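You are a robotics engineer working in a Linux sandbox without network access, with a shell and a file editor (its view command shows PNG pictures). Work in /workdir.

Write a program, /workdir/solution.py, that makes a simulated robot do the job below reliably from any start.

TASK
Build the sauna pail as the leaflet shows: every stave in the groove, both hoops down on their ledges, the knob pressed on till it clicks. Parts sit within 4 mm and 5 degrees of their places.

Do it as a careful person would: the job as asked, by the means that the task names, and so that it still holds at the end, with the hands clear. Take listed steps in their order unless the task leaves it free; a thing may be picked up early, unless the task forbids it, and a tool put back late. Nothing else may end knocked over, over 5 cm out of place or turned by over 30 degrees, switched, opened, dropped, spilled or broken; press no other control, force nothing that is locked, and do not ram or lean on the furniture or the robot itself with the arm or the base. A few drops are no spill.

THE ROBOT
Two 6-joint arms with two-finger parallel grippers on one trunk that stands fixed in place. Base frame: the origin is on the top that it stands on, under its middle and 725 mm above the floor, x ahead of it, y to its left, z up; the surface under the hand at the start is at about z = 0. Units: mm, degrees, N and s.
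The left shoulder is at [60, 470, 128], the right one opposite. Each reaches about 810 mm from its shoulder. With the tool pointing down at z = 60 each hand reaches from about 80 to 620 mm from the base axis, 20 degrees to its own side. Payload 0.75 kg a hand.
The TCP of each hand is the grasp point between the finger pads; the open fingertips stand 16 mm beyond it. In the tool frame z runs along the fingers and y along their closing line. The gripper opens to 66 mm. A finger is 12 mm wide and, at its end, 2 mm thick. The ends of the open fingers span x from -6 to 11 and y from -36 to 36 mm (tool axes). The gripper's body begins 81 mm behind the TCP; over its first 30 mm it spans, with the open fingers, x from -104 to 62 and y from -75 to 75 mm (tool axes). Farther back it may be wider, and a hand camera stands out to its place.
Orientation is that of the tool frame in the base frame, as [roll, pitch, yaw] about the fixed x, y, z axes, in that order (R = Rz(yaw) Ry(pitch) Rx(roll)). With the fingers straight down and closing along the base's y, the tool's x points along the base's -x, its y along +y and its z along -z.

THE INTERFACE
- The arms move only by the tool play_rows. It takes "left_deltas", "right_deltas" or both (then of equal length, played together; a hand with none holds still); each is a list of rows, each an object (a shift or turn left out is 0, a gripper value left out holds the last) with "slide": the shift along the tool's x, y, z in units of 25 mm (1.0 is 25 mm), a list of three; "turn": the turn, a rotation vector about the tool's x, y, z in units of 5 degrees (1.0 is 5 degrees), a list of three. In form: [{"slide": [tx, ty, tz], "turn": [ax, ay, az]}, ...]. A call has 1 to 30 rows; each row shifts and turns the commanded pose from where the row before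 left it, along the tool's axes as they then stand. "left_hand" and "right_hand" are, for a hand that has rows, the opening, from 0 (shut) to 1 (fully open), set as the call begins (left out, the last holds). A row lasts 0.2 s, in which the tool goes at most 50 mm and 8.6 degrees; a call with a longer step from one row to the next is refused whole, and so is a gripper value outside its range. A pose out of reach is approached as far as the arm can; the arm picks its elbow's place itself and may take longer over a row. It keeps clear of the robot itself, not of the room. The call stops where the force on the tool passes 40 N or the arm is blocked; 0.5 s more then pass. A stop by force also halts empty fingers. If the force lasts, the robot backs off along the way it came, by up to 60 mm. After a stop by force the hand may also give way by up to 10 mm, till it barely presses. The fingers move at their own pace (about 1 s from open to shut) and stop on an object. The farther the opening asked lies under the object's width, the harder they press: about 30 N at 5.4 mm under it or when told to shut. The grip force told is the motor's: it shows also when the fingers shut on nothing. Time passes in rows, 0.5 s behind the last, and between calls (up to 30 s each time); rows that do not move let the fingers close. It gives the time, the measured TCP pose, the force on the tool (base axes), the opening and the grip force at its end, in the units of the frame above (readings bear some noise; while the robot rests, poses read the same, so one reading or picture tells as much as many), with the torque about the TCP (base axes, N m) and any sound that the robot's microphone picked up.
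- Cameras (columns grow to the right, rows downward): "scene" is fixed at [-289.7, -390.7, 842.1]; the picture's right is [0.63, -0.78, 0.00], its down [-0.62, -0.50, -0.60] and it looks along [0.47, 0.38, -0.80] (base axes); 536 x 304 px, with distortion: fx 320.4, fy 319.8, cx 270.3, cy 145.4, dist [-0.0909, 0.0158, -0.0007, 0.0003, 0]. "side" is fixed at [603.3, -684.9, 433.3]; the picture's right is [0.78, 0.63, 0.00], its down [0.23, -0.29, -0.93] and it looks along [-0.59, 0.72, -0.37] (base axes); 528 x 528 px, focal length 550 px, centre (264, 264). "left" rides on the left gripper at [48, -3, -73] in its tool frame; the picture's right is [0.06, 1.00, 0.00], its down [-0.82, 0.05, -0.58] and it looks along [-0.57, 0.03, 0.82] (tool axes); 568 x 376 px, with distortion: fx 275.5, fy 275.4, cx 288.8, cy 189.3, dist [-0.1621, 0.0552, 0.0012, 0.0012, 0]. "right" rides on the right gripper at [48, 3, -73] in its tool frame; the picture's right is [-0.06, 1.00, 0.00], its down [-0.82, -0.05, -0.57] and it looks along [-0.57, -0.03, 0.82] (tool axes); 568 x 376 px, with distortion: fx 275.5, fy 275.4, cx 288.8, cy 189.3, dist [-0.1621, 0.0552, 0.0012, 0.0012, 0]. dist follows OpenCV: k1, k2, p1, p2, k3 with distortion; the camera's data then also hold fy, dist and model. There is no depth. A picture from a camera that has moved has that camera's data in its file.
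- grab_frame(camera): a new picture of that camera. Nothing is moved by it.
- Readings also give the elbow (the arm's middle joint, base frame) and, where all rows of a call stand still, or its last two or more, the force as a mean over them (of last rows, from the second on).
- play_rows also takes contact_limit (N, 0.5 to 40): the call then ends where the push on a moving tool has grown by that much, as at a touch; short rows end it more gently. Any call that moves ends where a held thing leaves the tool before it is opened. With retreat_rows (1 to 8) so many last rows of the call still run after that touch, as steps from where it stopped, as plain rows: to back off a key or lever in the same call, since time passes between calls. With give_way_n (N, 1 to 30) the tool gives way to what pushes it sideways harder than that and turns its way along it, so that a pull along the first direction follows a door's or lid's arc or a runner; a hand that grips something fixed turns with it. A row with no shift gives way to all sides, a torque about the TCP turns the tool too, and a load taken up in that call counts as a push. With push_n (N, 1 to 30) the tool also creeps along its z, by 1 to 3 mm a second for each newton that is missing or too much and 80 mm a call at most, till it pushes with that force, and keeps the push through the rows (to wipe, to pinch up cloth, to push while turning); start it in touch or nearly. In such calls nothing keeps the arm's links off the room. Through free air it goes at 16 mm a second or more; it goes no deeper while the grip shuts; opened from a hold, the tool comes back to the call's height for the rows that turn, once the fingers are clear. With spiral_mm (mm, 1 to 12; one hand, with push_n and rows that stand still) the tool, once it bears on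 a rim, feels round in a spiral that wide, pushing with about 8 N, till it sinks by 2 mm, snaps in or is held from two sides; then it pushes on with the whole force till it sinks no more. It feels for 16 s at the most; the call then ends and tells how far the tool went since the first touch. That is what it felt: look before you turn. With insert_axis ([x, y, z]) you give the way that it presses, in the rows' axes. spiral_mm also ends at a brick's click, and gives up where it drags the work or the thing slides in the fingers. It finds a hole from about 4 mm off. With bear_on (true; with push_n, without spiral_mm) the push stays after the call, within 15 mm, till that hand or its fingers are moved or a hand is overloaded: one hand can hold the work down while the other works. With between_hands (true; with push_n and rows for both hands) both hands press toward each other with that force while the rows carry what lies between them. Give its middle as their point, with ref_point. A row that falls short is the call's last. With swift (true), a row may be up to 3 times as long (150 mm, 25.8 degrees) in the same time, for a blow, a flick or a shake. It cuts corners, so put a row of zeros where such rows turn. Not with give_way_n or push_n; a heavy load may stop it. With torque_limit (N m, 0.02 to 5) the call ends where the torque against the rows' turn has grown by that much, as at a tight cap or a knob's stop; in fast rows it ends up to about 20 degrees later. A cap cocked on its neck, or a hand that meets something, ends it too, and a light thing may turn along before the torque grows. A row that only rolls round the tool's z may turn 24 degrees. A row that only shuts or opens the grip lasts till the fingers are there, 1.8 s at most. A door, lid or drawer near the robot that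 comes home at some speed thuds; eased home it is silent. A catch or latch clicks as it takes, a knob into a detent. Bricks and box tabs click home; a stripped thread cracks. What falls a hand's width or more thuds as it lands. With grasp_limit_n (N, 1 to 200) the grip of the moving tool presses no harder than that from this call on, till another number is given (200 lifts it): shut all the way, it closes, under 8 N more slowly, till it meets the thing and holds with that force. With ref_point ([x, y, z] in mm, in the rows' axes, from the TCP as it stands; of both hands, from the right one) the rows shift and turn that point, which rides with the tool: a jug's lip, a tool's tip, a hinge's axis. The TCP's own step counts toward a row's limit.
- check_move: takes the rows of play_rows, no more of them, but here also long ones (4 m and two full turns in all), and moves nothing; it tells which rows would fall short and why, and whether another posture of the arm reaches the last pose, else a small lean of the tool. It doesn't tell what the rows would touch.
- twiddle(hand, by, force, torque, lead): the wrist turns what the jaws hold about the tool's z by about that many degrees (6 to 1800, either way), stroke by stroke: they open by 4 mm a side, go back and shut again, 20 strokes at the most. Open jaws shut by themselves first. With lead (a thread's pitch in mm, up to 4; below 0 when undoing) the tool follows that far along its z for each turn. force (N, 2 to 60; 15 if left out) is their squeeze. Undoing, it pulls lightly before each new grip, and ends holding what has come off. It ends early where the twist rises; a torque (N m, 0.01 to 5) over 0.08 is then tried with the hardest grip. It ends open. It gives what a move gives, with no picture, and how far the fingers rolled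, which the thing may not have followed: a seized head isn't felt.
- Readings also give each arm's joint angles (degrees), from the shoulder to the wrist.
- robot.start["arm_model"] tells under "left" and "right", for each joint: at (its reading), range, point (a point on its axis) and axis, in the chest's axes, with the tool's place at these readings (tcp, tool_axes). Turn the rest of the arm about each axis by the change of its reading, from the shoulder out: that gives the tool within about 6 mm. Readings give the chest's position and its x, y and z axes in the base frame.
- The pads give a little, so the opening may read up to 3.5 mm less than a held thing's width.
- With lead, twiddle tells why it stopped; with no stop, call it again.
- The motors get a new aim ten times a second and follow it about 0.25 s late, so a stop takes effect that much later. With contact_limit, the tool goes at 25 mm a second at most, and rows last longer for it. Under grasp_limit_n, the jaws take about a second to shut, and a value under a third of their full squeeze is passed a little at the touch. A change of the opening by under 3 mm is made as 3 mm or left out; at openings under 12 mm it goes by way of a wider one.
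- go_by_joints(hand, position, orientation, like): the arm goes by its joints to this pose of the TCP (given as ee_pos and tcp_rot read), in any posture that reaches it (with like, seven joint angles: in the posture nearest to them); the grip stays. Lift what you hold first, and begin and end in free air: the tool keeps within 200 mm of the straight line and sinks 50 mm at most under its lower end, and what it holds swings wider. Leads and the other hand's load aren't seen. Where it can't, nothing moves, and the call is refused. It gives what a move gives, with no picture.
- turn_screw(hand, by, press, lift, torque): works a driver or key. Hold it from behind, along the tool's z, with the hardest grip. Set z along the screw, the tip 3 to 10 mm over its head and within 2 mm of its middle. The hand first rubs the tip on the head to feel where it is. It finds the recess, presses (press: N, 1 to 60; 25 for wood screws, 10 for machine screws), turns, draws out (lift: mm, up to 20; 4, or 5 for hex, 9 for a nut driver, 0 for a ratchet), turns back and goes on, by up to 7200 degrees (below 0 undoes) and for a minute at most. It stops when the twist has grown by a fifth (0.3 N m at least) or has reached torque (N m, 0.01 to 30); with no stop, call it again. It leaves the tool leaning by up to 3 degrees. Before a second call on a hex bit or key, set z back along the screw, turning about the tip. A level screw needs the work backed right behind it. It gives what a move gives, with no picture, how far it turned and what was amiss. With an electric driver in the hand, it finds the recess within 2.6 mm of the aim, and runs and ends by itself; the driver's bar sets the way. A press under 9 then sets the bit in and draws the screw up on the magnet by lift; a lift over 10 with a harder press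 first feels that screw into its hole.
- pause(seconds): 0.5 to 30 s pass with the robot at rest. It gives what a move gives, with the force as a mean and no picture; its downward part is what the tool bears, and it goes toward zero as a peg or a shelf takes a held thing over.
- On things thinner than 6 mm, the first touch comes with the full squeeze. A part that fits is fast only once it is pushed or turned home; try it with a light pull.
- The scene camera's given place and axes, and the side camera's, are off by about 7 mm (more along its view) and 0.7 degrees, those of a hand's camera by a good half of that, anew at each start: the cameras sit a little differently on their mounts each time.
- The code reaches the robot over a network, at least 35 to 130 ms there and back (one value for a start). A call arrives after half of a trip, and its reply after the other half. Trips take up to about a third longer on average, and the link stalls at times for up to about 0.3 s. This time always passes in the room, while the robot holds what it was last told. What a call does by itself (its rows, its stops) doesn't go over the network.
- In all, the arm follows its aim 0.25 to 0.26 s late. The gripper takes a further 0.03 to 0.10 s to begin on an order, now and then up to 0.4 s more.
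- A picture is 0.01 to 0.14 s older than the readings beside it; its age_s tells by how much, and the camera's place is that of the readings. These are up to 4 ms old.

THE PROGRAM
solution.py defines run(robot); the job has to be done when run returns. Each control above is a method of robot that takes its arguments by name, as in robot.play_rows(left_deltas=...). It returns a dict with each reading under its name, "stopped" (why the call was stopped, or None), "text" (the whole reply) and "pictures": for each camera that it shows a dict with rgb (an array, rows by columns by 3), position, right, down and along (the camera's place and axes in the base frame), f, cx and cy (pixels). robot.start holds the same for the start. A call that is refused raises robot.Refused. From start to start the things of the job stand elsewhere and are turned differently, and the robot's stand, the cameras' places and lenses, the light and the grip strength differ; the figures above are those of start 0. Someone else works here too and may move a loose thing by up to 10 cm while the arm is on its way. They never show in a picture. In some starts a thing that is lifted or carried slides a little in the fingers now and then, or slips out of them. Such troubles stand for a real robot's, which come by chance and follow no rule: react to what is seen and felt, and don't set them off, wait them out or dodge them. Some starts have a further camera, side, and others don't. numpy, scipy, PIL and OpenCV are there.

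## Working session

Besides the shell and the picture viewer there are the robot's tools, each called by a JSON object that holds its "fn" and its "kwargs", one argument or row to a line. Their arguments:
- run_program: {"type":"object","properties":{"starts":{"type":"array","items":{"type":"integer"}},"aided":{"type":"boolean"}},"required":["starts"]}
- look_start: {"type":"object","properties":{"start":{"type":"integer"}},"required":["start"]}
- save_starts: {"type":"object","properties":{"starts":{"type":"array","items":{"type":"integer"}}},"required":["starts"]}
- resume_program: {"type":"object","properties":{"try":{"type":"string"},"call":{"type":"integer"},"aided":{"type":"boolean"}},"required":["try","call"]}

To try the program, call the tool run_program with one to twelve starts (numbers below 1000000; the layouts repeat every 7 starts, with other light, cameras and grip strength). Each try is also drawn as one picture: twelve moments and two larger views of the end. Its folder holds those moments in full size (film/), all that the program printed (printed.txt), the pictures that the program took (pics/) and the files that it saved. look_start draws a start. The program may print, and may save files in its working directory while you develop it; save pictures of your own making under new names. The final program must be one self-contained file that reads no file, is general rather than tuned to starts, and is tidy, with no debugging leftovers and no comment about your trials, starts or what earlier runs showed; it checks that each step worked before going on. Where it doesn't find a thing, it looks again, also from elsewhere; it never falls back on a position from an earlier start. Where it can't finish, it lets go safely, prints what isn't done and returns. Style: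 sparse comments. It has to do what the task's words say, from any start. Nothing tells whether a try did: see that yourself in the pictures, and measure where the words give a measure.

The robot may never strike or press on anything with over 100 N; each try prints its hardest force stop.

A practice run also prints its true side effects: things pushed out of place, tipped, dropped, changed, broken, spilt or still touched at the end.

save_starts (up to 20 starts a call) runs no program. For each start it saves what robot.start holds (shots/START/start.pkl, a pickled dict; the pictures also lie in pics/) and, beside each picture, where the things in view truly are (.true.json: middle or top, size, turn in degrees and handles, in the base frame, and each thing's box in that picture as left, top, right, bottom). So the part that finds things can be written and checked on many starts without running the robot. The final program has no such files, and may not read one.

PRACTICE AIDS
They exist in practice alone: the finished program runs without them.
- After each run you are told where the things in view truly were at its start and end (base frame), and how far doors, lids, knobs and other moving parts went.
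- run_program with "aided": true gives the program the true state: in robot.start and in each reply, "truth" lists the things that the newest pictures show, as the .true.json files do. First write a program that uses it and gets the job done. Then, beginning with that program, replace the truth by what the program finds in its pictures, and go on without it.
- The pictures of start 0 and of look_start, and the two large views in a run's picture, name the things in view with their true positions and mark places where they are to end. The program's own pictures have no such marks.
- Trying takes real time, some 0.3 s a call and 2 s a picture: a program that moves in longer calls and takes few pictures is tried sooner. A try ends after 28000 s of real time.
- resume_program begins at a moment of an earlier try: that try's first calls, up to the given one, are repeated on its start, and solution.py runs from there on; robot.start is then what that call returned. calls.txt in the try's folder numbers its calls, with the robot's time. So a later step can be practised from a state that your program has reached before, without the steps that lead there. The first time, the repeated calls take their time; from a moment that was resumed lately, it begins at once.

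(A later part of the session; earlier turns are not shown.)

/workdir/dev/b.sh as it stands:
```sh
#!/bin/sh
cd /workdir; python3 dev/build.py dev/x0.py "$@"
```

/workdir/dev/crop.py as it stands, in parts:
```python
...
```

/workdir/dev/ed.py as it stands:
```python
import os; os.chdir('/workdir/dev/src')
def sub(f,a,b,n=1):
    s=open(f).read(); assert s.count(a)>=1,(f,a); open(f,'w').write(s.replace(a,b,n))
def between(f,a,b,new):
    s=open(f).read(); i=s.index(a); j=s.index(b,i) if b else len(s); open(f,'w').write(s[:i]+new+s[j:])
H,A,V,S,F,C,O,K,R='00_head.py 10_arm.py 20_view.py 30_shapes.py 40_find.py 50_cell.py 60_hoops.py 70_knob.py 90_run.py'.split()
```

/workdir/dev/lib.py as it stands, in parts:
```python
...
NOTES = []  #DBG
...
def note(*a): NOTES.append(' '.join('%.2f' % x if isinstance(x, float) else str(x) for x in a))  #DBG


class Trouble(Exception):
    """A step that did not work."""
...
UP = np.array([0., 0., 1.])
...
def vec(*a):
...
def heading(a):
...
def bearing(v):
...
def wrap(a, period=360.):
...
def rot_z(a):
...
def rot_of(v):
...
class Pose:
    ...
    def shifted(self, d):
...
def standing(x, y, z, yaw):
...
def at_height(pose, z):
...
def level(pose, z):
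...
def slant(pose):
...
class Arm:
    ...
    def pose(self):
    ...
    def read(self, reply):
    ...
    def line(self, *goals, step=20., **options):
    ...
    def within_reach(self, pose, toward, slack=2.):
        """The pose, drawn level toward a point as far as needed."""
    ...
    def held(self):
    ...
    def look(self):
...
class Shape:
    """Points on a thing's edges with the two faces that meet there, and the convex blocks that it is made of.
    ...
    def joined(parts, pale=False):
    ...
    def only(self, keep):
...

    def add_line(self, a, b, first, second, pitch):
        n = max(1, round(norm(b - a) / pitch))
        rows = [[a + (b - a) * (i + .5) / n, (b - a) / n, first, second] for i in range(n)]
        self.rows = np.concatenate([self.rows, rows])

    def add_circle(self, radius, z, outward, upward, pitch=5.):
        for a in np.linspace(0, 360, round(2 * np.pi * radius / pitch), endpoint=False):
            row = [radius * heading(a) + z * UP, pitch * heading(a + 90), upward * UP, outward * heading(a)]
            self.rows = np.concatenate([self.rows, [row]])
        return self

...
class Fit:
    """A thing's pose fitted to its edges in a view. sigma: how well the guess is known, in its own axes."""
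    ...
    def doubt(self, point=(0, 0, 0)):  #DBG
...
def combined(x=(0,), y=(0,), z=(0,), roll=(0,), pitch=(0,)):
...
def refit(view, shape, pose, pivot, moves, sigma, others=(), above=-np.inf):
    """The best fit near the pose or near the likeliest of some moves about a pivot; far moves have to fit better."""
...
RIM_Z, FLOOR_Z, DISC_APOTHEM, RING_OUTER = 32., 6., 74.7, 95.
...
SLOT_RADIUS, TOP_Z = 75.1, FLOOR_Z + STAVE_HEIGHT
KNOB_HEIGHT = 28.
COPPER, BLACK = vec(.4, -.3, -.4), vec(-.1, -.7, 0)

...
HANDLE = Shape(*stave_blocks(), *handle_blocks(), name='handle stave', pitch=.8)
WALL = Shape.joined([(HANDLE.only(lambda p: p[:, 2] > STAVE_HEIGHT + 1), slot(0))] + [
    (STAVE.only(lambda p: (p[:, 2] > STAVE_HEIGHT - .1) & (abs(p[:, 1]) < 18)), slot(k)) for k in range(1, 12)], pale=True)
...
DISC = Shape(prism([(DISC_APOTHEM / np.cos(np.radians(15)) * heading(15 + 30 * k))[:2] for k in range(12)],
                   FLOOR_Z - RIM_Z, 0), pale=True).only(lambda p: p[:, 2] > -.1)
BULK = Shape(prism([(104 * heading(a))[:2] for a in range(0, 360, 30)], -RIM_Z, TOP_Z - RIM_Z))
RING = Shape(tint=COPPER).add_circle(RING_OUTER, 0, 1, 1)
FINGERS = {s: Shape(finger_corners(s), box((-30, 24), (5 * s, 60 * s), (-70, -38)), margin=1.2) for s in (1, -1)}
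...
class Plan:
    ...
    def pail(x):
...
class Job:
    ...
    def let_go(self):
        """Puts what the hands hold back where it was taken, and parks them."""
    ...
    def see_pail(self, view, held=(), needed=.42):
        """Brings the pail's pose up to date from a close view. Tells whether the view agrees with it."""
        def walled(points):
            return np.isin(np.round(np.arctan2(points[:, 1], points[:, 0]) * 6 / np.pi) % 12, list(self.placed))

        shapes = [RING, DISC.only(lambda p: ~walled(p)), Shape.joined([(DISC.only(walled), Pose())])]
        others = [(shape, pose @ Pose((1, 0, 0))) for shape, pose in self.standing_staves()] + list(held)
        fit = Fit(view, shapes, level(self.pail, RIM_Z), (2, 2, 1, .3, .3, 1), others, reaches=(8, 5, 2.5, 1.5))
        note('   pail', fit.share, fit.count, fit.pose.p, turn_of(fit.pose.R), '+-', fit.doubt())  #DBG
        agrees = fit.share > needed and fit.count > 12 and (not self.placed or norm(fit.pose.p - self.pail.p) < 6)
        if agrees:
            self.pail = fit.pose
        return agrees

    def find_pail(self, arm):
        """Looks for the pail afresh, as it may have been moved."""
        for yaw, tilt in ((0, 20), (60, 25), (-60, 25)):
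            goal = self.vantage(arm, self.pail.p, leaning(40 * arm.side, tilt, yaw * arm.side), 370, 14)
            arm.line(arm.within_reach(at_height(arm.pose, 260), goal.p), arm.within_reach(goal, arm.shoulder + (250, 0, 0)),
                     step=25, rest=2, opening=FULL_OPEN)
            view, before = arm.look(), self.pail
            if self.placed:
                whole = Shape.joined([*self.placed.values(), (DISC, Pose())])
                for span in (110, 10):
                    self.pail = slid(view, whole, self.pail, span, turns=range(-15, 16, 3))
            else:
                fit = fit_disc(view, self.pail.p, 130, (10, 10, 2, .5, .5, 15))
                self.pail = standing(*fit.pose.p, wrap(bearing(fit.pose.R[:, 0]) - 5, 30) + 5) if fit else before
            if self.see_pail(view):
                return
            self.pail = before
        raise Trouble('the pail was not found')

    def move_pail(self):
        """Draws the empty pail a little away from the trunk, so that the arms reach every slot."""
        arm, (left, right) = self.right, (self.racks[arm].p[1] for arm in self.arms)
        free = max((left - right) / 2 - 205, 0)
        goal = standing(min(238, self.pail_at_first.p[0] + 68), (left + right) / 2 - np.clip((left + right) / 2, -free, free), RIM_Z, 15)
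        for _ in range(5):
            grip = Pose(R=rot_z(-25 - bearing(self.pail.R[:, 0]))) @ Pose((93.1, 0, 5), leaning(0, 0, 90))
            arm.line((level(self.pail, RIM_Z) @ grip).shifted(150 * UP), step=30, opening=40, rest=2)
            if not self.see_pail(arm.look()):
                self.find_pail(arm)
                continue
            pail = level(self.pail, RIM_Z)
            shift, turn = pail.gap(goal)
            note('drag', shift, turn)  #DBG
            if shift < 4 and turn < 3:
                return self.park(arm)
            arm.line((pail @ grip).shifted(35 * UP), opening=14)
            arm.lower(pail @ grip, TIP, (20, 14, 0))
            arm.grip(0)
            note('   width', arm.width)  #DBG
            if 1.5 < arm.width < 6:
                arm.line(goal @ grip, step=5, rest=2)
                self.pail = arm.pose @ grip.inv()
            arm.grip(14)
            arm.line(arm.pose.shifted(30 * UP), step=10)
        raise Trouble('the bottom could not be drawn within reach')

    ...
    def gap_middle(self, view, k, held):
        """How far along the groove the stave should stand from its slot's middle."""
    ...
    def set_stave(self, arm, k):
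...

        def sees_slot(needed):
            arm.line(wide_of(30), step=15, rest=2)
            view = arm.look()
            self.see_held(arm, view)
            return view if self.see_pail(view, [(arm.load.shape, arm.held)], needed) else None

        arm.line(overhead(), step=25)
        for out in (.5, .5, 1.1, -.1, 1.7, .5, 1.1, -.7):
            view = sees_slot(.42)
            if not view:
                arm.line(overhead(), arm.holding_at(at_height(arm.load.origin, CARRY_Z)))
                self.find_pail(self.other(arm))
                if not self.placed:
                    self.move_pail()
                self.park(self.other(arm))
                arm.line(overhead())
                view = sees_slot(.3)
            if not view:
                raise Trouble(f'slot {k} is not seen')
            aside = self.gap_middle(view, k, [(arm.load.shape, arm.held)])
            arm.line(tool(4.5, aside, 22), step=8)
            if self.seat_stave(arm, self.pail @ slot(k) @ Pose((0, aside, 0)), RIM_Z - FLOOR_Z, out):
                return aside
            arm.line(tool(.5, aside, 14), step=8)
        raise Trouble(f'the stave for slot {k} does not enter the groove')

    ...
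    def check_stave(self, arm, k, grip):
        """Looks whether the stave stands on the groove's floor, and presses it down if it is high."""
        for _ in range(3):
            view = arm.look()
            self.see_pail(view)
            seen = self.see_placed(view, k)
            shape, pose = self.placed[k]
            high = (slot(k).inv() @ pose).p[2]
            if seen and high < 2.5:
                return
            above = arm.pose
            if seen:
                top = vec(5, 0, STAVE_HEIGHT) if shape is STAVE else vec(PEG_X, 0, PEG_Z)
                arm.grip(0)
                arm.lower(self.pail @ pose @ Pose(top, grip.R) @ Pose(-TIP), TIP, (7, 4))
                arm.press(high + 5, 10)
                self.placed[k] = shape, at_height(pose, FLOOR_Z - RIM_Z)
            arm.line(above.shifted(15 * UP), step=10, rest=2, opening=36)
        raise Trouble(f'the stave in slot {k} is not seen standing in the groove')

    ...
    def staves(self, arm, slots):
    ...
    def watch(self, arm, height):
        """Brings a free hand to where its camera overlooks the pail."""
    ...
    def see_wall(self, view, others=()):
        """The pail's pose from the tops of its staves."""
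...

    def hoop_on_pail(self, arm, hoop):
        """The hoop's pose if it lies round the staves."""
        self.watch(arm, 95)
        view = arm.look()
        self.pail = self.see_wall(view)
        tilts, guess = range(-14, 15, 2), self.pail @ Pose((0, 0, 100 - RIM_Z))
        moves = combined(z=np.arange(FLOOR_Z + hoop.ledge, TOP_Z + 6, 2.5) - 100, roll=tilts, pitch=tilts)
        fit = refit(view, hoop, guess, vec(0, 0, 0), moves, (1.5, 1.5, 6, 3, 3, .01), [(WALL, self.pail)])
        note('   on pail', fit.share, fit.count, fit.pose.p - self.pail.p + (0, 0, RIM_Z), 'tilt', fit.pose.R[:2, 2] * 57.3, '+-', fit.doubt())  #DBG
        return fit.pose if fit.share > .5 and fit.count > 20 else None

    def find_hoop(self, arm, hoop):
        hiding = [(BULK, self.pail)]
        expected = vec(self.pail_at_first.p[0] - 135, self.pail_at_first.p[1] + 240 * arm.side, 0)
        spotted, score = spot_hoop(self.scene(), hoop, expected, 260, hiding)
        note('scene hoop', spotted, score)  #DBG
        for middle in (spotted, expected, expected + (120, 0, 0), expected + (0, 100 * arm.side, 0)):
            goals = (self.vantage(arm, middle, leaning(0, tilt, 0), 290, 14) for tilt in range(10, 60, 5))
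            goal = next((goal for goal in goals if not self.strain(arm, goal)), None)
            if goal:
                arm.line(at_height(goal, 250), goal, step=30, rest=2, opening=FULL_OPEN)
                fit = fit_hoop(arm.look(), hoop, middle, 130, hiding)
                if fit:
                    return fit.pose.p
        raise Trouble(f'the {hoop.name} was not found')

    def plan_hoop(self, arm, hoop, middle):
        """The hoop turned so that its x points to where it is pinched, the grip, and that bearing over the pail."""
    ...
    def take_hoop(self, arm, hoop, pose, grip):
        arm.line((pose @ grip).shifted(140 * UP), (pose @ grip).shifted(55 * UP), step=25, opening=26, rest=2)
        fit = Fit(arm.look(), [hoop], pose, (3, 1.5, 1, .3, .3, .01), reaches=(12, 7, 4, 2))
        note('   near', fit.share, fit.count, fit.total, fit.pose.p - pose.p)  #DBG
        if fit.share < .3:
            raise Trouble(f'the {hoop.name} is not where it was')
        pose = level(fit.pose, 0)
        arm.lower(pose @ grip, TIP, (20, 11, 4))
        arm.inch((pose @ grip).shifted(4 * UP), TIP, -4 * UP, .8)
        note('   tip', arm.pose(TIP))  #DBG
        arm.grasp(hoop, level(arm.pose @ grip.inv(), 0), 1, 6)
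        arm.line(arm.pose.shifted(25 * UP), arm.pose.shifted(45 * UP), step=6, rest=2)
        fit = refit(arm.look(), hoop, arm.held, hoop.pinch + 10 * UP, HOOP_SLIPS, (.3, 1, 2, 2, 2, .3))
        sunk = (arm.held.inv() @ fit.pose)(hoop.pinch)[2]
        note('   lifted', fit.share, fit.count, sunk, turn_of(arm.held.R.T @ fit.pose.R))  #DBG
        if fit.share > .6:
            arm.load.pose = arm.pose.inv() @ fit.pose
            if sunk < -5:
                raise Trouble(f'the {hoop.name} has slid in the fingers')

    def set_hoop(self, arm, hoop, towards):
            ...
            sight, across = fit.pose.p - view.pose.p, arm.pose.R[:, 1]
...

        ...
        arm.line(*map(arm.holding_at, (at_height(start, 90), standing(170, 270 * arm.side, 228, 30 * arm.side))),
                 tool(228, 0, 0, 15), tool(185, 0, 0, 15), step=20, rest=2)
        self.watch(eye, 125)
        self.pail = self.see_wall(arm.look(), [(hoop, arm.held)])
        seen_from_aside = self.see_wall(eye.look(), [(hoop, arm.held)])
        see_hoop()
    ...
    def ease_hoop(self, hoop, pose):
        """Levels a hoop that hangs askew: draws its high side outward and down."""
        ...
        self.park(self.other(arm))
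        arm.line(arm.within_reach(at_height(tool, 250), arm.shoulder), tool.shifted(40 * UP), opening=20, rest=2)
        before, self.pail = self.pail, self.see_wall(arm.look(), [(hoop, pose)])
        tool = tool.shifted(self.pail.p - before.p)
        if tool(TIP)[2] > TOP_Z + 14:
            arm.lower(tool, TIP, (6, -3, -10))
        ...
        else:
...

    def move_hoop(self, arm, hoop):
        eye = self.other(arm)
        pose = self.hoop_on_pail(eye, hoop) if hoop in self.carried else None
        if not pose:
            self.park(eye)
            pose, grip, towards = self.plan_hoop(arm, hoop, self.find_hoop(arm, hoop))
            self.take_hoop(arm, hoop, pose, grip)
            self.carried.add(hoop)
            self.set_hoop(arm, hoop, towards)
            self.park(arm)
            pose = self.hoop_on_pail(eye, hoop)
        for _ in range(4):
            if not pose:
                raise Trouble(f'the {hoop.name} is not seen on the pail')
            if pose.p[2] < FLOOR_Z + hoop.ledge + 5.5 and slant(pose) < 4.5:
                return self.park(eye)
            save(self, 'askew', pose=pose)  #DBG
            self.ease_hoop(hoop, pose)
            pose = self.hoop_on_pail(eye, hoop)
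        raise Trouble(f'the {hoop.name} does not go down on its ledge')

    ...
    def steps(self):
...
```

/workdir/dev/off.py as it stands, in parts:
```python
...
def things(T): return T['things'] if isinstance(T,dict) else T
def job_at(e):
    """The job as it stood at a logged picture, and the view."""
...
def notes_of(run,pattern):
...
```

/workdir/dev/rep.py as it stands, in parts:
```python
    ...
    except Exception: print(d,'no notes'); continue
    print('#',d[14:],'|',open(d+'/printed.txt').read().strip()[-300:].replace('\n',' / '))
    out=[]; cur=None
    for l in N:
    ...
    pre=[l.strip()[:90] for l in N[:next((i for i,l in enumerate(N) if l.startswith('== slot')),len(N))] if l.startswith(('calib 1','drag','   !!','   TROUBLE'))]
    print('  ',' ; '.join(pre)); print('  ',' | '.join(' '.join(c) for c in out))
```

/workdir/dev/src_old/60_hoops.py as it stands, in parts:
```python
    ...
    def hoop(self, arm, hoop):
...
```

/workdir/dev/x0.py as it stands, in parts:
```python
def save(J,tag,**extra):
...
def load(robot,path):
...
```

View /workdir/pics/m.png

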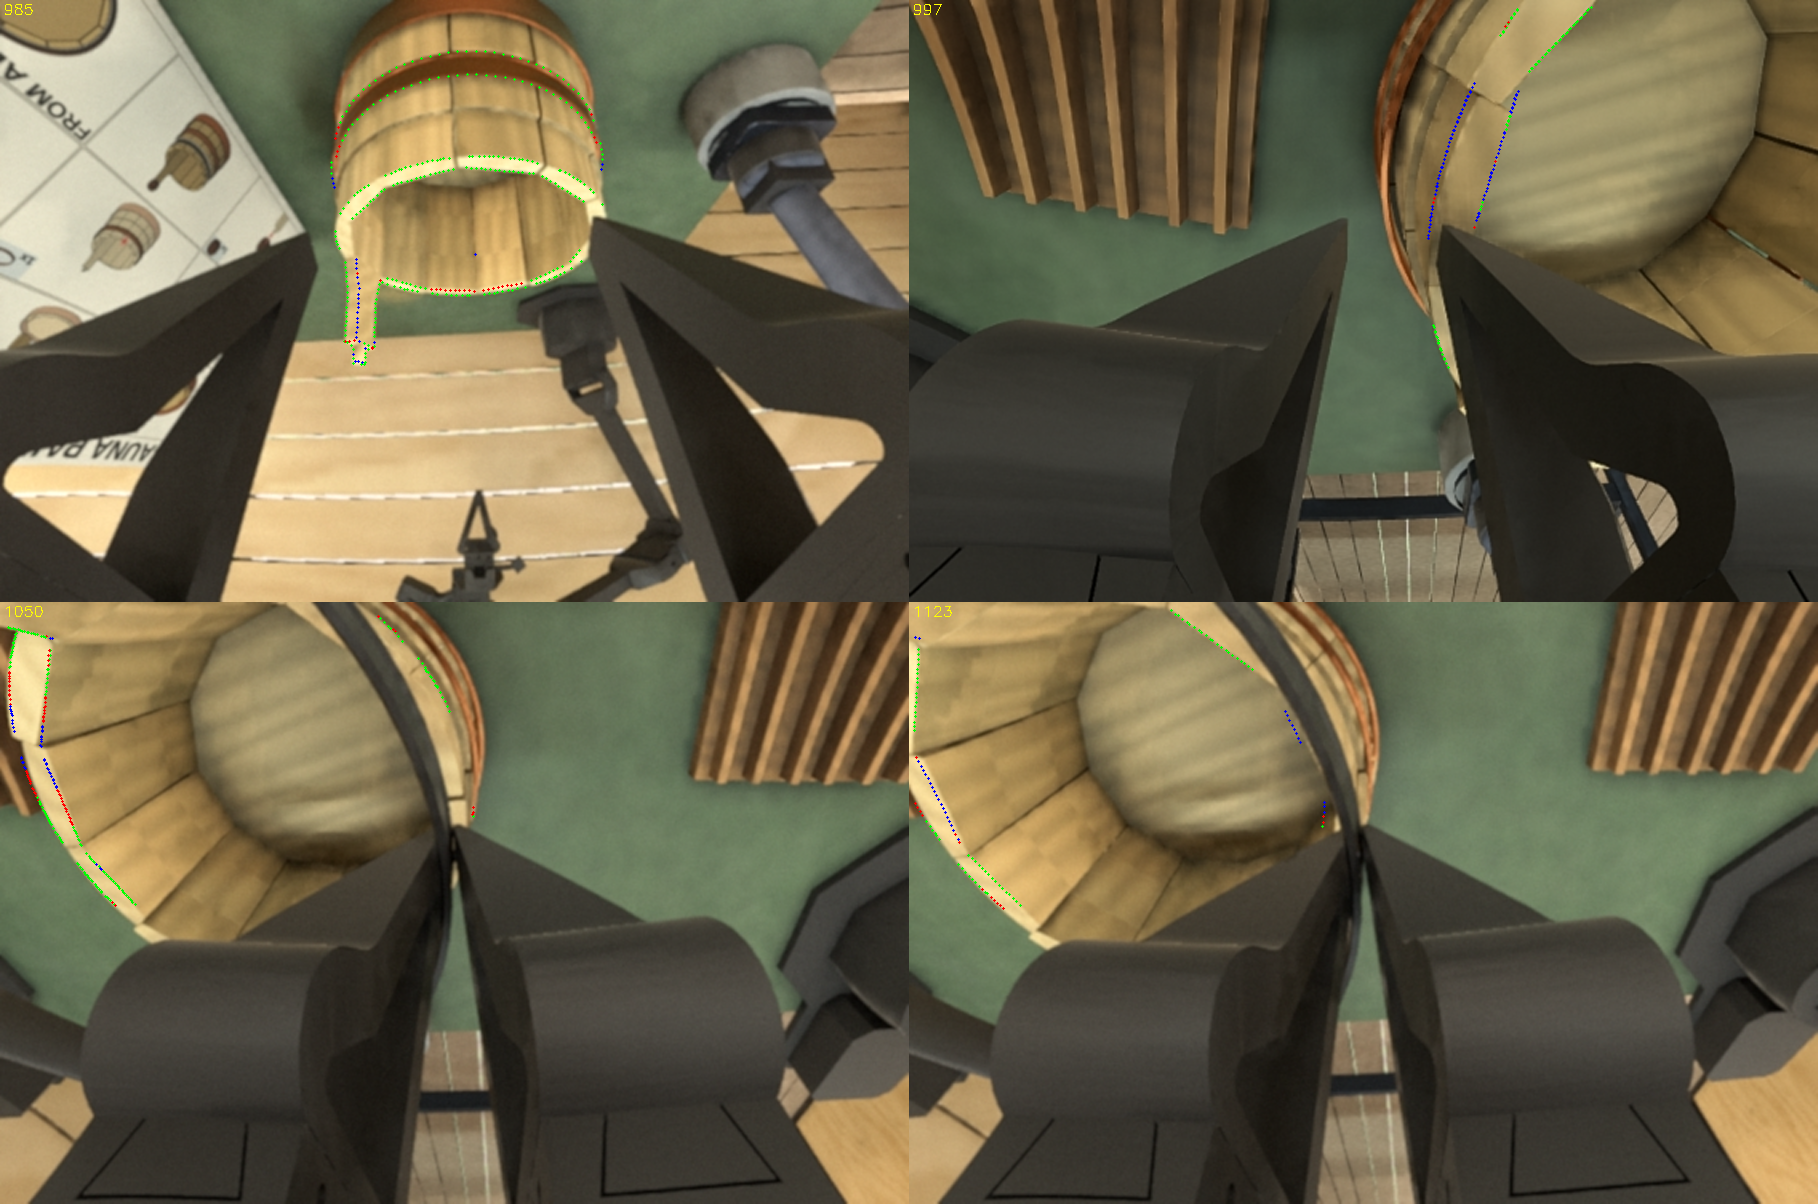

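```bash
cd /workdir/dev; python3 - <<'E'
from ed import *
sub(S,"RING = Shape(tint=COPPER).add_circle(RING_OUTER, 0, 1, 1)","RING = Shape(tint=COPPER).add_circle(RING_OUTER - .8, -.5, 1, 1)")
E
./b.sh; cat > l1.py <<'E'
from off import *
cases=[]
for run in ('031','033','035'):
  for s,k,n,L,l in notes_of(run,'^   wall'):
    if 'job' not in L[n] or cases and cases[-1]['n']==n: continue
    cases.append(dict(s=s,n=n,e=L[n],l=l,T={t['name']:t for t in things(L[n-1]['truth'])}))
pickle.dump(cases,open('/tmp/wall.pkl','wb')); print(len(cases))
E
python3 l1.py; cat > l2.py <<'E'
from off import *
C=pickle.load(open('/tmp/wall.pkl','rb'))
FL=Shape.joined([(DISC,Pose())])
def fitw(v,pose,others,mode):
    if mode==0: return Fit(v,[WALL],pose,(4,4,2,.4,.4,1.5),others,reaches=(6,4,2.5,1.5))
    walls=Shape.joined([(WALL,Pose((0,0,0)))]); 
    fl=Shape.joined([(DISC,Pose()),(WALL.only(lambda p:p[:,2]>999),Pose())])
    sg={1:(4,4,2,.4,.4,1.5),2:(3,3,.7,.2,.2,1.5),3:(3,3,.7,.2,.2,1.5)}[mode]
    return Fit(v,[WALL,fl] if mode<3 else [WALL],pose,sg,others,reaches=(6,4,2.5,1.5))
for c in C:
    J,arm,v=job_at(c['e'])
    if not arm.load: continue
    h=arm.load.shape; T=c['T']
    if 'pail bottom' not in T: print('no truth'); continue
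    t=vec(*T[h.name]['centre'])-T['pail bottom']['centre']; out=[]
    for mode in (0,1,2,3):
        f=fitw(v,level(J.pail,RIM_Z),[(h,arm.held)],mode)
        top=f.pose(vec(0,0,102)); b=arm.held(vec(0,0,9))-top+(0,0,118)
        out.append('%.2f/%3d %s'%(f.share,f.count,np.array2string(b-t,formatter={'float':lambda x:'%4.1f'%x})))
    print('%2s'%c['s'],h.name[:3],*out)
E
python3 l2.py
```

```text
52
 4 cop 0.96/106 [ 0.4 -0.1  0.2] 0.95/156 [ 0.3 -0.0  0.4] 0.95/156 [ 0.3 -0.0  0.3] 0.98/105 [ 0.4 -0.0  0.2]
 4 bla 0.60/ 56 [-4.9 -3.0  6.1] 0.68/ 94 [-5.6 -4.0  6.6] 0.75/101 [-2.1 -0.1  5.1] 0.71/ 65 [-1.8  0.6  4.0]
 5 cop 1.00/114 [ 1.0 -0.8 -2.2] 0.96/164 [ 1.0 -0.8 -2.3] 0.96/165 [ 1.0 -0.8 -2.2] 1.00/117 [ 0.9 -0.8 -2.0]
 5 bla 0.99/116 [-2.4  2.2 -2.4] 0.83/151 [-2.6  1.8 -2.0] 0.85/153 [-2.4  0.8 -1.5] 0.97/115 [-2.6  1.7 -2.1]
 6 cop 1.00/ 39 [-5.5 -0.4  5.1] 0.81/ 71 [-5.8 -0.5  4.5] 0.80/ 70 [-5.4 -0.4  4.8] 1.00/ 40 [-4.6 -0.1  5.4]
 6 bla 0.91/163 [ 2.0  1.4 15.2] 0.83/175 [ 1.1  1.6 14.7] 0.85/175 [ 1.4  1.6 14.7] 0.90/161 [ 1.8  1.5 15.0]
11 cop 1.00/ 78 [ 0.6 -0.1 -2.3] 0.92/122 [ 0.9 -0.1 -2.7] 0.91/121 [ 0.9 -0.1 -2.5] 1.00/ 81 [ 0.6 -0.1 -2.4]
11 bla 0.72/113 [-0.7 -0.2  2.4] 0.60/139 [-0.5  1.1 -0.3] 0.61/143 [-0.5  1.0 -0.1] 0.71/113 [-0.5  0.6  0.7]
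12 cop 1.00/136 [ 1.8  0.4 -4.4] 0.93/183 [ 1.9  0.3 -4.9] 0.93/183 [ 1.9  0.3 -4.8] 1.00/137 [ 1.7  0.4 -4.4]
12 bla 0.60/ 84 [-4.9  3.4 -1.6] 0.40/ 77 [-5.5  2.0 -0.0] 0.43/ 75 [-5.8  3.2 -0.7] 0.53/ 64 [-5.8  3.7 -1.2]
12 bla 0.61/ 72 [-2.8 -3.5  6.2] 0.48/ 97 [-3.3 -4.3  6.1] 0.40/ 72 [-1.6 -1.4  4.5] 0.56/ 62 [-2.4 -2.5  5.1]
20 cop 1.00/ 88 [-3.3 -1.3  2.7] 0.84/113 [-4.3 -1.5  1.9] 0.84/114 [-3.7 -1.3  2.2] 1.00/ 87 [-3.0 -1.1  2.7]
 8 cop 0.97/ 95 [ 1.1 -0.2 -4.0] 0.93/142 [ 1.0 -0.1 -3.5] 0.93/143 [ 0.9 -0.1 -3.4] 0.97/ 94 [ 1.0 -0.1 -3.6]
 8 bla 0.75/ 53 [ 6.0  2.0  2.3] 0.40/ 52 [ 5.3  1.4  4.1] 0.37/ 46 [ 3.9  1.0  3.8] 0.81/ 58 [ 6.0  1.8  2.6]
 9 cop 1.00/ 69 [-0.2  0.2  0.8] 0.96/122 [ 0.1  0.1  0.2] 0.97/120 [ 0.1  0.1  0.4] 1.00/ 70 [-0.2  0.2  0.7]
 9 bla 0.64/ 74 [-1.0 -1.3  3.4] 0.62/111 [-1.3 -1.8  3.8] 0.62/110 [-0.8 -0.8  2.7] 0.69/ 83 [-0.8 -0.7  2.7]
```

```bash
cd /workdir/dev; sed -n 570,584p ../runs/035_start9/notes.txt | cut -c1-160; python3 - <<'E'
from off import *
L=pickle.load(open('/workdir/runs/035_start9/log.pkl','rb'))
i=[i for i,e in enumerate(L) if e['kind']=='move' and e['rep']['stopped'] and 'left the' in e['rep']['text']][0]
for e in L[i-9:i+3]:
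    if e['kind']=='move': r=e['rep']; print(r['clock'],r['right_ee_pos'],r['right_width'],r['right_finger_force'],r['stopped'])
    elif e['kind']=='truth': print([(t['centre'],t['tilt']) for t in things(e['truth']) if t['name']=='black hoop'])
print(L[i]['rep']['text'])
for e in L[i:]:
    if e['kind']=='truth':
        t=[(t['centre'],t['tilt']) for t in things(e['truth']) if t['name']=='black hoop']
        if t: print(t); break
E
```

```text
   pic 1253 right call 544
   near 0.43 16 37 [-1.06  2.23 -0.01]
     inch [-0. -0. -9.] -> [0.2  0.12 0.22] [0.16 0.16 0.2 ]
     inch [-0. -0. -7.] -> [0.13 0.4  0.05] [0.22 0.19 0.13]
     inch [-0. -0. -4.] -> [-0.24 -0.25 -0.29] [0.19 0.22 0.28]
   tip [ 167.46 -279.09    2.71]
   width 2.20
   pic 1268 right call 551
   lifted 1.00 22 -1.23 [-0.87 -0.65 -0.16]
   !! right ['stopped in row 5 (right hand): the held thing left the tool; the commanded pose is now the measured one']
   TROUBLE the black hoop slipped out of the right hand
   pic 1281 left call 557
   wall 0.84 210 [238.38 -44.38 134.32] [ 0.74 -0.13 15.23] +- [0.11 0.39 0.22]
   on pail 0.44 40 [ -0.44  -1.16 109.99] tilt [-0.37 -4.76] +- [0.62 0.86 2.01]
   scene 1289
919.7 [163.9, -278.1, 19.6] 25.7 0.1 None
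[([78.0, -276.0, 9.0], 0)]
922.0 [163.8, -278.4, 19.3] 2.2 33.6 None
[([77.0, -276.0, 53.0], 1)]
925.1 [162.3, -278.1, 64.3] 2.2 32.8 None
[([77.0, -275.0, 53.0], 1)]
[([95.0, -276.0, 9.0], 0)]
927.5 [173.5, -283.5, 135.6] 0.0 25.7 stopped in row 5 (right hand): the held thing left the tool; the commanded pose is now the measured one
[([95.0, -276.0, 9.0], 0)]
929.6 [173.2, -284.2, 187.5] 0.0 26.2 None
clock: 927.5
left_ee_pos: [244.1, 413.2, 309.7]
left_tcp_rot: [174.8, -0.1, 178.9]
left_force: [3.1, -0.9, 4.1]
left_ft_torque: [0.2, 0.38, 0.05]
left_width: 66.0
left_finger_force: 0.0
left_joint angles: [22.1, -28.0, 0.0, 101.0, -5.1, 108.9, 19.4]
left_elbow: [-22.0, 502.9, 421.1]
right_ee_pos: [173.5, -283.5, 135.6]
right_tcp_rot: [-178.6, -0.8, 88.3]
right_force: [0.7, -1.6, 0.8]
right_ft_torque: [0.0, 0.09, 0.0]
right_width: 0.0
right_finger_force: 25.7
right_joint angles: [57.2, -24.0, 0.0, 131.7, 1.7, 72.4, 148.3]
right_elbow: [23.0, -527.0, 426.1]
right joints allow a turn about the tool's z of: [20.0, -320.0]
chest position: [0.0, 0.1, 128.0]
chest axes: [[1.0, 0.0, 0.0], [0.0, 1.0, 0.0], [0.0, 0.0, 1.0]]
stopped in row 5 (right hand): the held thing left the tool; the commanded pose is now the measured one
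[([95.0, -276.0, 9.0], 0)]
```

```bash
cd /workdir/dev; python3 - <<'E'
from ed import *
sub(C,'''        fit = Fit(view, shapes, level(self.pail, RIM_Z), (2, 2, 1, .3, .3, 1), others, reaches=(8, 5, 2.5, 1.5))
''','''        guesses = [level(self.pail, RIM_Z) @ Pose(R=rot_z(turn)) for turn in ([0] if self.placed else (0, 6, -6, 12, -12))]
        fit = max((Fit(view, shapes, guess, (3, 3, .5, .15, .15, 1.5), others, reaches=(8, 5, 2.5, 1.5)) for guess in guesses),
                  key=lambda fit: fit.share)
''')
sub(C,"        for _ in range(5):\n            grip = Pose(R=rot_z(-25","        for tried in range(6):\n            grip = Pose(R=rot_z(-25")
sub(C,"if shift < 4 and turn < 3:","if shift < 4 + 1.5 * tried and turn < 2.5 + tried / 2:")
sub(C,"wrap(bearing(fit.pose.R[:, 0]) - 5, 30) + 5","wrap(bearing(fit.pose.R[:, 0]) - 10, 30) + 10")
sub(C,"        for out in (.5, .5, 1.1, -.1, 1.7, .5, 1.1, -.7):","        for out, along in ((.5, 0), (.5, 0), (.5, 2), (.5, -2), (1.4, 0), (-.4, 0), (.5, 4), (.5, -4)):")
sub(C,"aside = self.gap_middle(view, k, [(arm.load.shape, arm.held)])","aside = self.gap_middle(view, k, [(arm.load.shape, arm.held)]) + along")
sub(C,"        for _ in range(3):\n            view = arm.look()\n            self.see_pail(view)","        for allowed in (3, 4.5, 6):\n            view = arm.look()\n            self.see_pail(view)")
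sub(C,"if seen and high < 2.5:","if seen and high < allowed:")
sub(V,'''    def add_line(''','''    def tinted(self, tint):
        twin = copy.copy(self)
        twin.tint = tint
        return twin

    def add_line(''')
sub(V,"def add_circle(self, radius, z, outward, upward, pitch=5.):","def add_circle(self, radius, z, outward, upward, pitch=2.5):")
sub(S,"COPPER, BLACK = vec(.4, -.3, -.4), vec(-.1, -.7, 0)","COPPER, BLACK, NOT_GREEN = vec(.4, -.3, -.4), vec(-.1, -.7, 0), vec(.7, -1.6, .7)")
sub(O,'''        fit = Fit(arm.look(), [hoop], pose, (3, 1.5, 1, .3, .3, .01), reaches=(12, 7, 4, 2))
''','''        view = arm.look()
        fit = max((Fit(view, [shape], pose, (3, 1.5, 1, .3, .3, .01), reaches=(12, 7, 4, 2))
                   for shape in (hoop, hoop.tinted(NOT_GREEN))), key=lambda fit: fit.share)
''')
sub(O,"        if fit.share < .3:\n            raise Trouble(f'the {hoop.name} is not where","        if fit.share < .22:\n            raise Trouble(f'the {hoop.name} is not where")
between(O,"    def hoop_on_pail(","    def find_hoop(",'''    def hoop_on_pail(self, hoop):
        """The hoop's pose if it lies round the staves. Each hand sees how high the side that faces it is."""
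        tilts, points = range(-14, 15, 2), []
        moves = combined(z=np.arange(FLOOR_Z + hoop.ledge, TOP_Z + 6, 2.5) - 100, roll=tilts, pitch=tilts)
        for arm in self.arms:
            self.watch(arm, 95)
        for arm in self.arms:
            view = arm.look()
            self.pail = self.see_wall(view)
            guess = standing(*self.pail(vec(0, 0, 100 - RIM_Z)), 0)
            fit = refit(view, hoop, guess, vec(0, 0, 0), moves, (1.5, 1.5, 6, 3, 3, .01), [(WALL, self.pail)])
            note('   on pail', fit.share, fit.count, fit.pose.p - self.pail.p + (0, 0, RIM_Z), 'tilt', fit.pose.R[:2, 2] * 57.3, '+-', fit.doubt())  #DBG
            if fit.share < .45:
                return None
            near = fit.pose(np.array([hoop.radius * heading(a * arm.side) for a in (55, 125)]))
            points += list(near - self.pail(vec(0, 0, TOP_Z - RIM_Z)) + TOP_Z * UP)
        points = np.array(points)
        (dx, dy, z), miss = np.linalg.lstsq(np.c_[points[:, :2], np.ones(4)], points[:, 2], rcond=None)[:2]
        note('   both', z, np.degrees(dx), np.degrees(dy), miss ** .5)  #DBG
        return Pose((*self.pail.p[:2], z), rot_of(np.degrees(np.arctan([dy, -dx, 0])))) if miss < 25 else None

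''')
sub(O,'''                 tool(228, 0, 0, 15), tool(185, 0, 0, 15), step=20, rest=2)
        self.watch(eye, 125)
        self.pail = self.see_wall(arm.look(), [(hoop, arm.held)])
''','''                 tool(228, -35, 0), step=20, rest=2)
        self.pail = self.see_wall(arm.look(), [(hoop, arm.held)])
        arm.line(tool(228, 0, 0, 15), tool(185, 0, 0, 15), step=15, rest=2)
        self.watch(eye, 125)
''')
sub(O,'''        arm.line(arm.within_reach(at_height(tool, 250), arm.shoulder), tool.shifted(40 * UP), opening=20, rest=2)
        before, self.pail = self.pail, self.see_wall(arm.look(), [(hoop, pose)])
        tool = tool.shifted(self.pail.p - before.p)
''','''        arm.line(arm.within_reach(at_height(tool, 250), arm.shoulder), opening=20, rest=2)
        before, self.pail = self.pail, self.see_wall(arm.look(), [(hoop, pose)])
        tool = tool.shifted(self.pail.p - before.p)
        arm.line(at_height(tool, max(tool.p[2], TOP_Z) + 40))
''')
between(O,"    def move_hoop(",None,'''    def move_hoop(self, arm, hoop):
        pose = self.hoop_on_pail(hoop) if hoop in self.carried else None
        if not pose:
            self.let_go()
            pose, grip, towards = self.plan_hoop(arm, hoop, self.find_hoop(arm, hoop))
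            self.take_hoop(arm, hoop, pose, grip)
            self.carried.add(hoop)
            self.set_hoop(arm, hoop, towards)
            pose = self.hoop_on_pail(hoop)
        for _ in range(4):
            if not pose:
                raise Trouble(f'the {hoop.name} is not seen on the pail')
            if pose.p[2] < FLOOR_Z + hoop.ledge + 4 and slant(pose) < 3.5:
                return self.let_go()
            save(self, 'askew', pose=pose)  #DBG
            self.ease_hoop(hoop, pose)
            pose = self.hoop_on_pail(hoop)
        raise Trouble(f'the {hoop.name} does not go down on its ledge')

''')
E
./b.sh; cat > i3.py <<'E'
from off import *
for run in ('035',):
  for s,k,n,L,l in notes_of(run,'^   pail'):
    if k not in (None,'0') or s=='10' and n>300: continue
    J,arm,v=job_at(L[n]); held=[(HANDLE,arm.held)] if arm.load else []
    J.see_pail(v,held); t=[t for t in things(L[n-1]['truth']) if t['name']=='pail bottom'][0]
    print(s,k,l.split()[1],NOTES[-1].split()[1],'yaw err %.1f'%wrap(bearing(J.pail.R[:,0])-t['yaw'],30),(J.pail.p-t['centre']).round(0),end=' | ')
E
python3 i3.py; grep -n "saved step4" ../runs/035_start{12,8,9}/notes.txt
```

```text
10 None 0.65 0.96 yaw err -0.4 [-6. -3. 15.] | 10 None 0.75 0.94 yaw err 1.4 [-6. -2. 14.] | 10 None 0.72 0.93 yaw err 0.5 [-6. -2. 15.] | 10 None 0.69 0.93 yaw err 1.3 [-6. -2. 15.] | 10 None 0.64 0.96 yaw err 0.3 [-5. -2. 15.] | 10 None 0.64 0.95 yaw err 0.2 [-5. -3. 15.] | 10 0 0.50 0.75 yaw err -1.2 [-4. -1. 15.] | 10 0 0.46 0.67 yaw err -2.1 [-4. -1. 15.] | 11 None 0.65 0.87 yaw err 0.9 [ 4. -1. 16.] | 11 None 0.63 0.82 yaw err -0.0 [ 4. -0. 16.] | 11 0 0.78 0.96 yaw err -0.3 [ 3. -2. 16.] | 11 0 0.75 0.98 yaw err -0.2 [ 3. -2. 15.] | 12 None 0.67 0.93 yaw err 1.1 [ 4.  7. 16.] | 12 None 0.78 0.87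 yaw err 1.6 [ 4.  7. 16.] | 12 None 0.80 0.92 yaw err 1.1 [ 3.  7. 16.] | 12 0 0.71 0.95 yaw err -1.0 [ 3.  4. 15.] | 12 0 0.68 0.97 yaw err 0.7 [ 3.  4. 15.] | 20 None 0.62 0.88 yaw err 2.4 [-3.  1. 16.] | 20 None 0.69 0.76 yaw err 2.3 [-3.  1. 15.] | 20 None 0.61 0.79 yaw err -0.7 [-3.  1. 15.] | 20 0 0.75 0.90 yaw err 1.7 [-4. -3. 15.] | 20 0 0.71 0.92 yaw err 0.9 [-4. -2. 15.] | 7 None 0.69 0.98 yaw err 0.6 [-6.  3. 16.] | 7 None 0.75 0.96 yaw err 1.6 [-6.  2. 16.] | 7 0 0.61 0.89 yaw err 1.7 [-6.  3. 15.] | 7 0 0.54 0.88 yaw err 0.4 [-6.  3. 15.] | 8 None 0.73 1.00 yaw err 0.6 [-4. -2. 16.] | 8 None 0.78 1.00 yaw err 0.8 [-4. -1. 16.] | 8 0 0.69 0.91 yaw err -0.2 [-3. -5. 16.] | 8 0 0.65 0.94 yaw err -0.4 [-4. -5. 15.] | 9 None 0.59 0.83 yaw err 0.8 [ 5. -4. 16.] | 9 None 0.57 0.95 yaw err -0.5 [ 5. -4. 16.] | 9 0 0.63 0.91 yaw err 0.7 [ 6. -4. 15.] | 9 0 0.64 0.92 yaw err -0.5 [ 7. -5. 15.] | ../runs/035_start12/notes.txt:397:saved step4 call 398
../runs/035_start8/notes.txt:391:saved step4 call 386
../runs/035_start9/notes.txt:532:saved step4 call 503
```

```bash
cd /workdir/dev; cat > x6.py <<'E'

def run(robot):
    J=load(robot,'/workdir/runs/035_start12/state_step4.pkl'); global JOB; JOB=J
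    for name,step in J.steps()[4:6]: step()
E
./b.sh dev/x6.py
```

```text
(no output)
```

{"fn": "resume_program", "kwargs": {
  "try": "035_start12",
  "call": 398,
  "aided": true
}}

```text
start 12: the program ran to its end; ended at 806 s after 77 calls; force stops 0; side effects: none; picture: runs/036_start12/film.png
truly, at the start (base frame, mm): pail bottom middle [212.0, -37.0, 16.0], turned -86.0 degrees; handle stave middle [311.0, 251.0, 111.0], turned -105.0 degrees; stave middle [298.0, 202.0, 76.0], turned -105.0 degrees; stave middle [285.0, 154.0, 76.0], turned -105.0 degrees; stave middle [253.0, 266.0, 76.0], turned -105.0 degrees; stave middle [240.0, 218.0, 76.0], turned -105.0 degrees; stave middle [227.0, 170.0, 76.0], turned -105.0 degrees; stave middle [288.0, -264.0, 76.0], turned -91.0 degrees; stave middle [287.0, -314.0, 76.0], turned -91.0 degrees; stave middle [286.0, -364.0, 76.0], turned -91.0 degrees; stave middle [228.0, -262.0, 76.0], turned -91.0 degrees; stave middle [227.0, -312.0, 76.0], turned -91.0 degrees; stave middle [226.0, -362.0, 76.0], turned -91.0 degrees; copper hoop middle [72.0, 201.0, 9.0], turned -92.0 degrees; black hoop middle [71.0, -277.0, 9.0], turned -93.0 degrees; grip knob middle [3.0, -134.0, 14.0], turned -85.0 degrees
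truly, at the end (base frame, mm): pail bottom middle [234.0, -9.0, 16.0], turned -73.0 degrees; handle stave middle [313.0, 15.0, 105.0], turned 18.0 degrees; stave middle [153.0, 10.0, 70.0], turned 167.0 degrees; stave middle [173.0, 47.0, 70.0], turned 137.0 degrees; stave middle [209.0, 71.0, 70.0], turned 107.0 degrees; stave middle [253.0, 71.0, 70.0], turned 77.0 degrees; stave middle [291.0, 52.0, 70.0], turned 47.0 degrees; stave middle [315.0, -27.0, 70.0], turned -12.0 degrees; stave middle [296.0, -65.0, 70.0], turned -42.0 degrees; stave middle [260.0, -88.0, 70.0], turned -72.0 degrees; stave middle [216.0, -89.0, 70.0], turned -103.0 degrees; stave middle [178.0, -69.0, 70.0], turned -133.0 degrees; stave middle [154.0, -33.0, 70.0], turned -163.0 degrees; copper hoop middle [234.0, -8.0, 73.0], turned -4.0 degrees; black hoop middle [234.0, -9.0, 113.0], turned 176.0 degrees; grip knob middle [3.0, -134.0, 14.0], turned -85.0 degrees
```

```bash
cd /workdir/dev; grep -v inch ../runs/036*/notes.txt | cut -c1-190
```

```text
   scene 1
scene hoop [ 41.82 239.5    9.  ] 0.28858125
   pic 5 left call 401
   hoop copper hoop 0.3508687 0.66 102 [ 77.84 205.84  -3.37] [ 0.17  0.26 -0.  ]
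== hoop (0.0, 1, 0) 0.00 90
   pic 10 left call 403
   near 0.57 34 60 [-4.33  0.65 -0.66]
   tip [163.61 206.87   3.77]
   width 2.10
   pic 26 left call 410
   lifted 0.87 34 -1.47 [-1.55 -1.26 -0.13]
   pic 31 left call 412
   wall 0.98 185 [238.1   -3.36 134.43] [ 0.05 -0.19 17.73] +- [0.16 0.17 0.38]
   pic 38 right call 415
   wall 0.81 197 [236.15  -3.64 135.07] [-0.53 -0.24 17.33] +- [0.15 0.3  0.25]
   pic 41 right call 416
   hoop 0.87 143 [  4.99 -11.86  55.61] tilt [ 1.07  0.36 -0.61] slid -0.97 moved [-0.03  0.49  2.72]
   pic 48 right call 419
   hoop 0.70 141 [-1.78 -1.18 15.05] tilt [ 0.05 -4.13 -0.15] slid -1.74 moved [ 0.02  0.21 -0.03]
   pic 63 right call 426
   hoop 0.83 180 [-0.09  0.85 -8.08] tilt [ 0.15 -3.25 -0.16] slid -2.29 moved [0.03 0.03 0.25]
   edge [-8.6  -7.28 -6.01 -4.88 -3.97 -3.34 -3.03 -3.06 -3.44 -4.14 -5.1  -6.26 -7.55] tip -0.81
   pic 74 left call 431
   wall 0.83 208 [236.89  -2.59 134.07] [ 0.65  0.07 18.29] +- [0.11 0.39 0.25]
   on pail 0.72 36 [ 0.23 -3.76 71.33] tilt [0.4  6.84] +- [0.36 0.72 2.15]
   pic 78 right call 432
   wall 0.83 212 [236.37  -2.68 133.94] [-0.66 -0.02 17.67] +- [0.22 0.42 0.3 ]
   on pail 0.89 132 [ 0.27  1.69 66.58] tilt [-0.25 -1.25] +- [0.43 0.75 1.75]
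   both 63.65 -0.07 -1.01 [0.59]
   scene 90
scene hoop [  53.82 -262.5     9.  ] 0.48691034
   pic 94 right call 439
   hoop black hoop 0.34352922 1.00 173 [  77.15 -273.08   -7.39] [0.09 0.15 0.  ]
== hoop (0.0, 1, 0) 0.00 -90
   pic 99 right call 441
   near 0.59 54 91 [-1.44 -0.47 -0.94]
   tip [ 163.63 -273.25    3.72]
   width 2.40
   pic 115 right call 448
   lifted 0.92 44 -0.87 [-0.6  -0.7  -0.12]
   pic 122 right call 451
   wall 0.79 171 [237.09  -3.25 134.81] [-1.19  0.4  17.6 ] +- [0.15 0.15 0.28]
   pic 129 left call 454
   wall 0.82 181 [237.17  -2.94 133.8 ] [ 0.6   0.06 18.4 ] +- [0.13 0.31 0.26]
   pic 132 left call 455
   hoop 0.86 153 [-4.42 15.02 52.92] tilt [ 0.07 -2.24 -0.39] slid -0.31 moved [0.38 1.24 3.75]
   pic 139 left call 458
   hoop 0.72 150 [-3.47  1.19 13.26] tilt [ 0.34 -4.56  0.01] slid -1.74 moved [ 0.1  -0.1   0.35]
   pic 154 left call 465
   hoop 0.82 149 [ 2.84  0.37 -4.41] tilt [-0.1  -2.69  0.03] slid -2.08 moved [ 0.   -0.22  0.41]
   edge [-4.66 -4.07 -3.5  -3.01 -2.61 -2.34 -2.22 -2.24 -2.42 -2.74 -3.18 -3.71 -4.28] tip -2.16
   pic 165 left call 470
   wall 0.82 206 [236.92  -2.76 133.48] [ 0.23 -0.01 17.75] +- [0.1  0.34 0.22]
   on pail 0.89 78 [  0.28  -2.1  104.53] tilt [0.02 1.77] +- [0.22 0.41 1.14]
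   pic 169 right call 471
   wall 0.74 191 [236.71  -2.45 133.72] [-0.67  0.09 17.93] +- [0.2  0.41 0.28]
   on pail 0.82 116 [  0.23   1.7  105.19] tilt [-0.6  -1.06] +- [0.28 0.5  1.42]
   both 103.07 0.29 -0.62 [0.54]
```

```bash
cd /workdir/dev; ./b.sh; cp -r src src_037; python3 - <<'E'
s=open('rep.py').read()
s=s.replace("""        elif l.startswith('   on pail'): v=[float(x) for x in re.findall(r'-?\\d+\\.?\\d*(?:e-?\\d+)?',l)]; cur.append('on%.2f z%.0f t%.0f'%(v[0],v[4],(v[5]**2+v[6]**2)**.5))""","""        elif l.startswith('   on pail'): cur.append('on'+w[2][1:])
        elif l.startswith('   both'): cur.append('z%.0f t%.0f'%(float(w[1]),(float(w[2])**2+float(w[3])**2)**.5))
        elif l.startswith('   wall') and float(w[1])<.68: cur.append('W%s/%s'%(w[1],w[2]))
        elif l.startswith('   near') and float(w[1])<.45: cur.append('N'+w[1])""")
s=s.replace("""print('  ',' ; '.join(pre)); print('  ',' | '.join(' '.join(c) for c in out))""","""pre=[p for p in pre if not p.startswith(('calib','drag'))]+['%d drags'%sum(p.startswith('drag') for p in pre)]
    print('  ',' ; '.join(pre),'|',' | '.join(' '.join(c) for c in out if len(c)>1))""")
s=s.replace("""open(d+'/printed.txt').read().strip()[-300:].replace('\\n',' / ')""","""open(d+'/printed.txt').read().strip().split('\\n')[-1][:100]""")
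open('rep.py','w').write(s)
E
```

```text
(no output)
```

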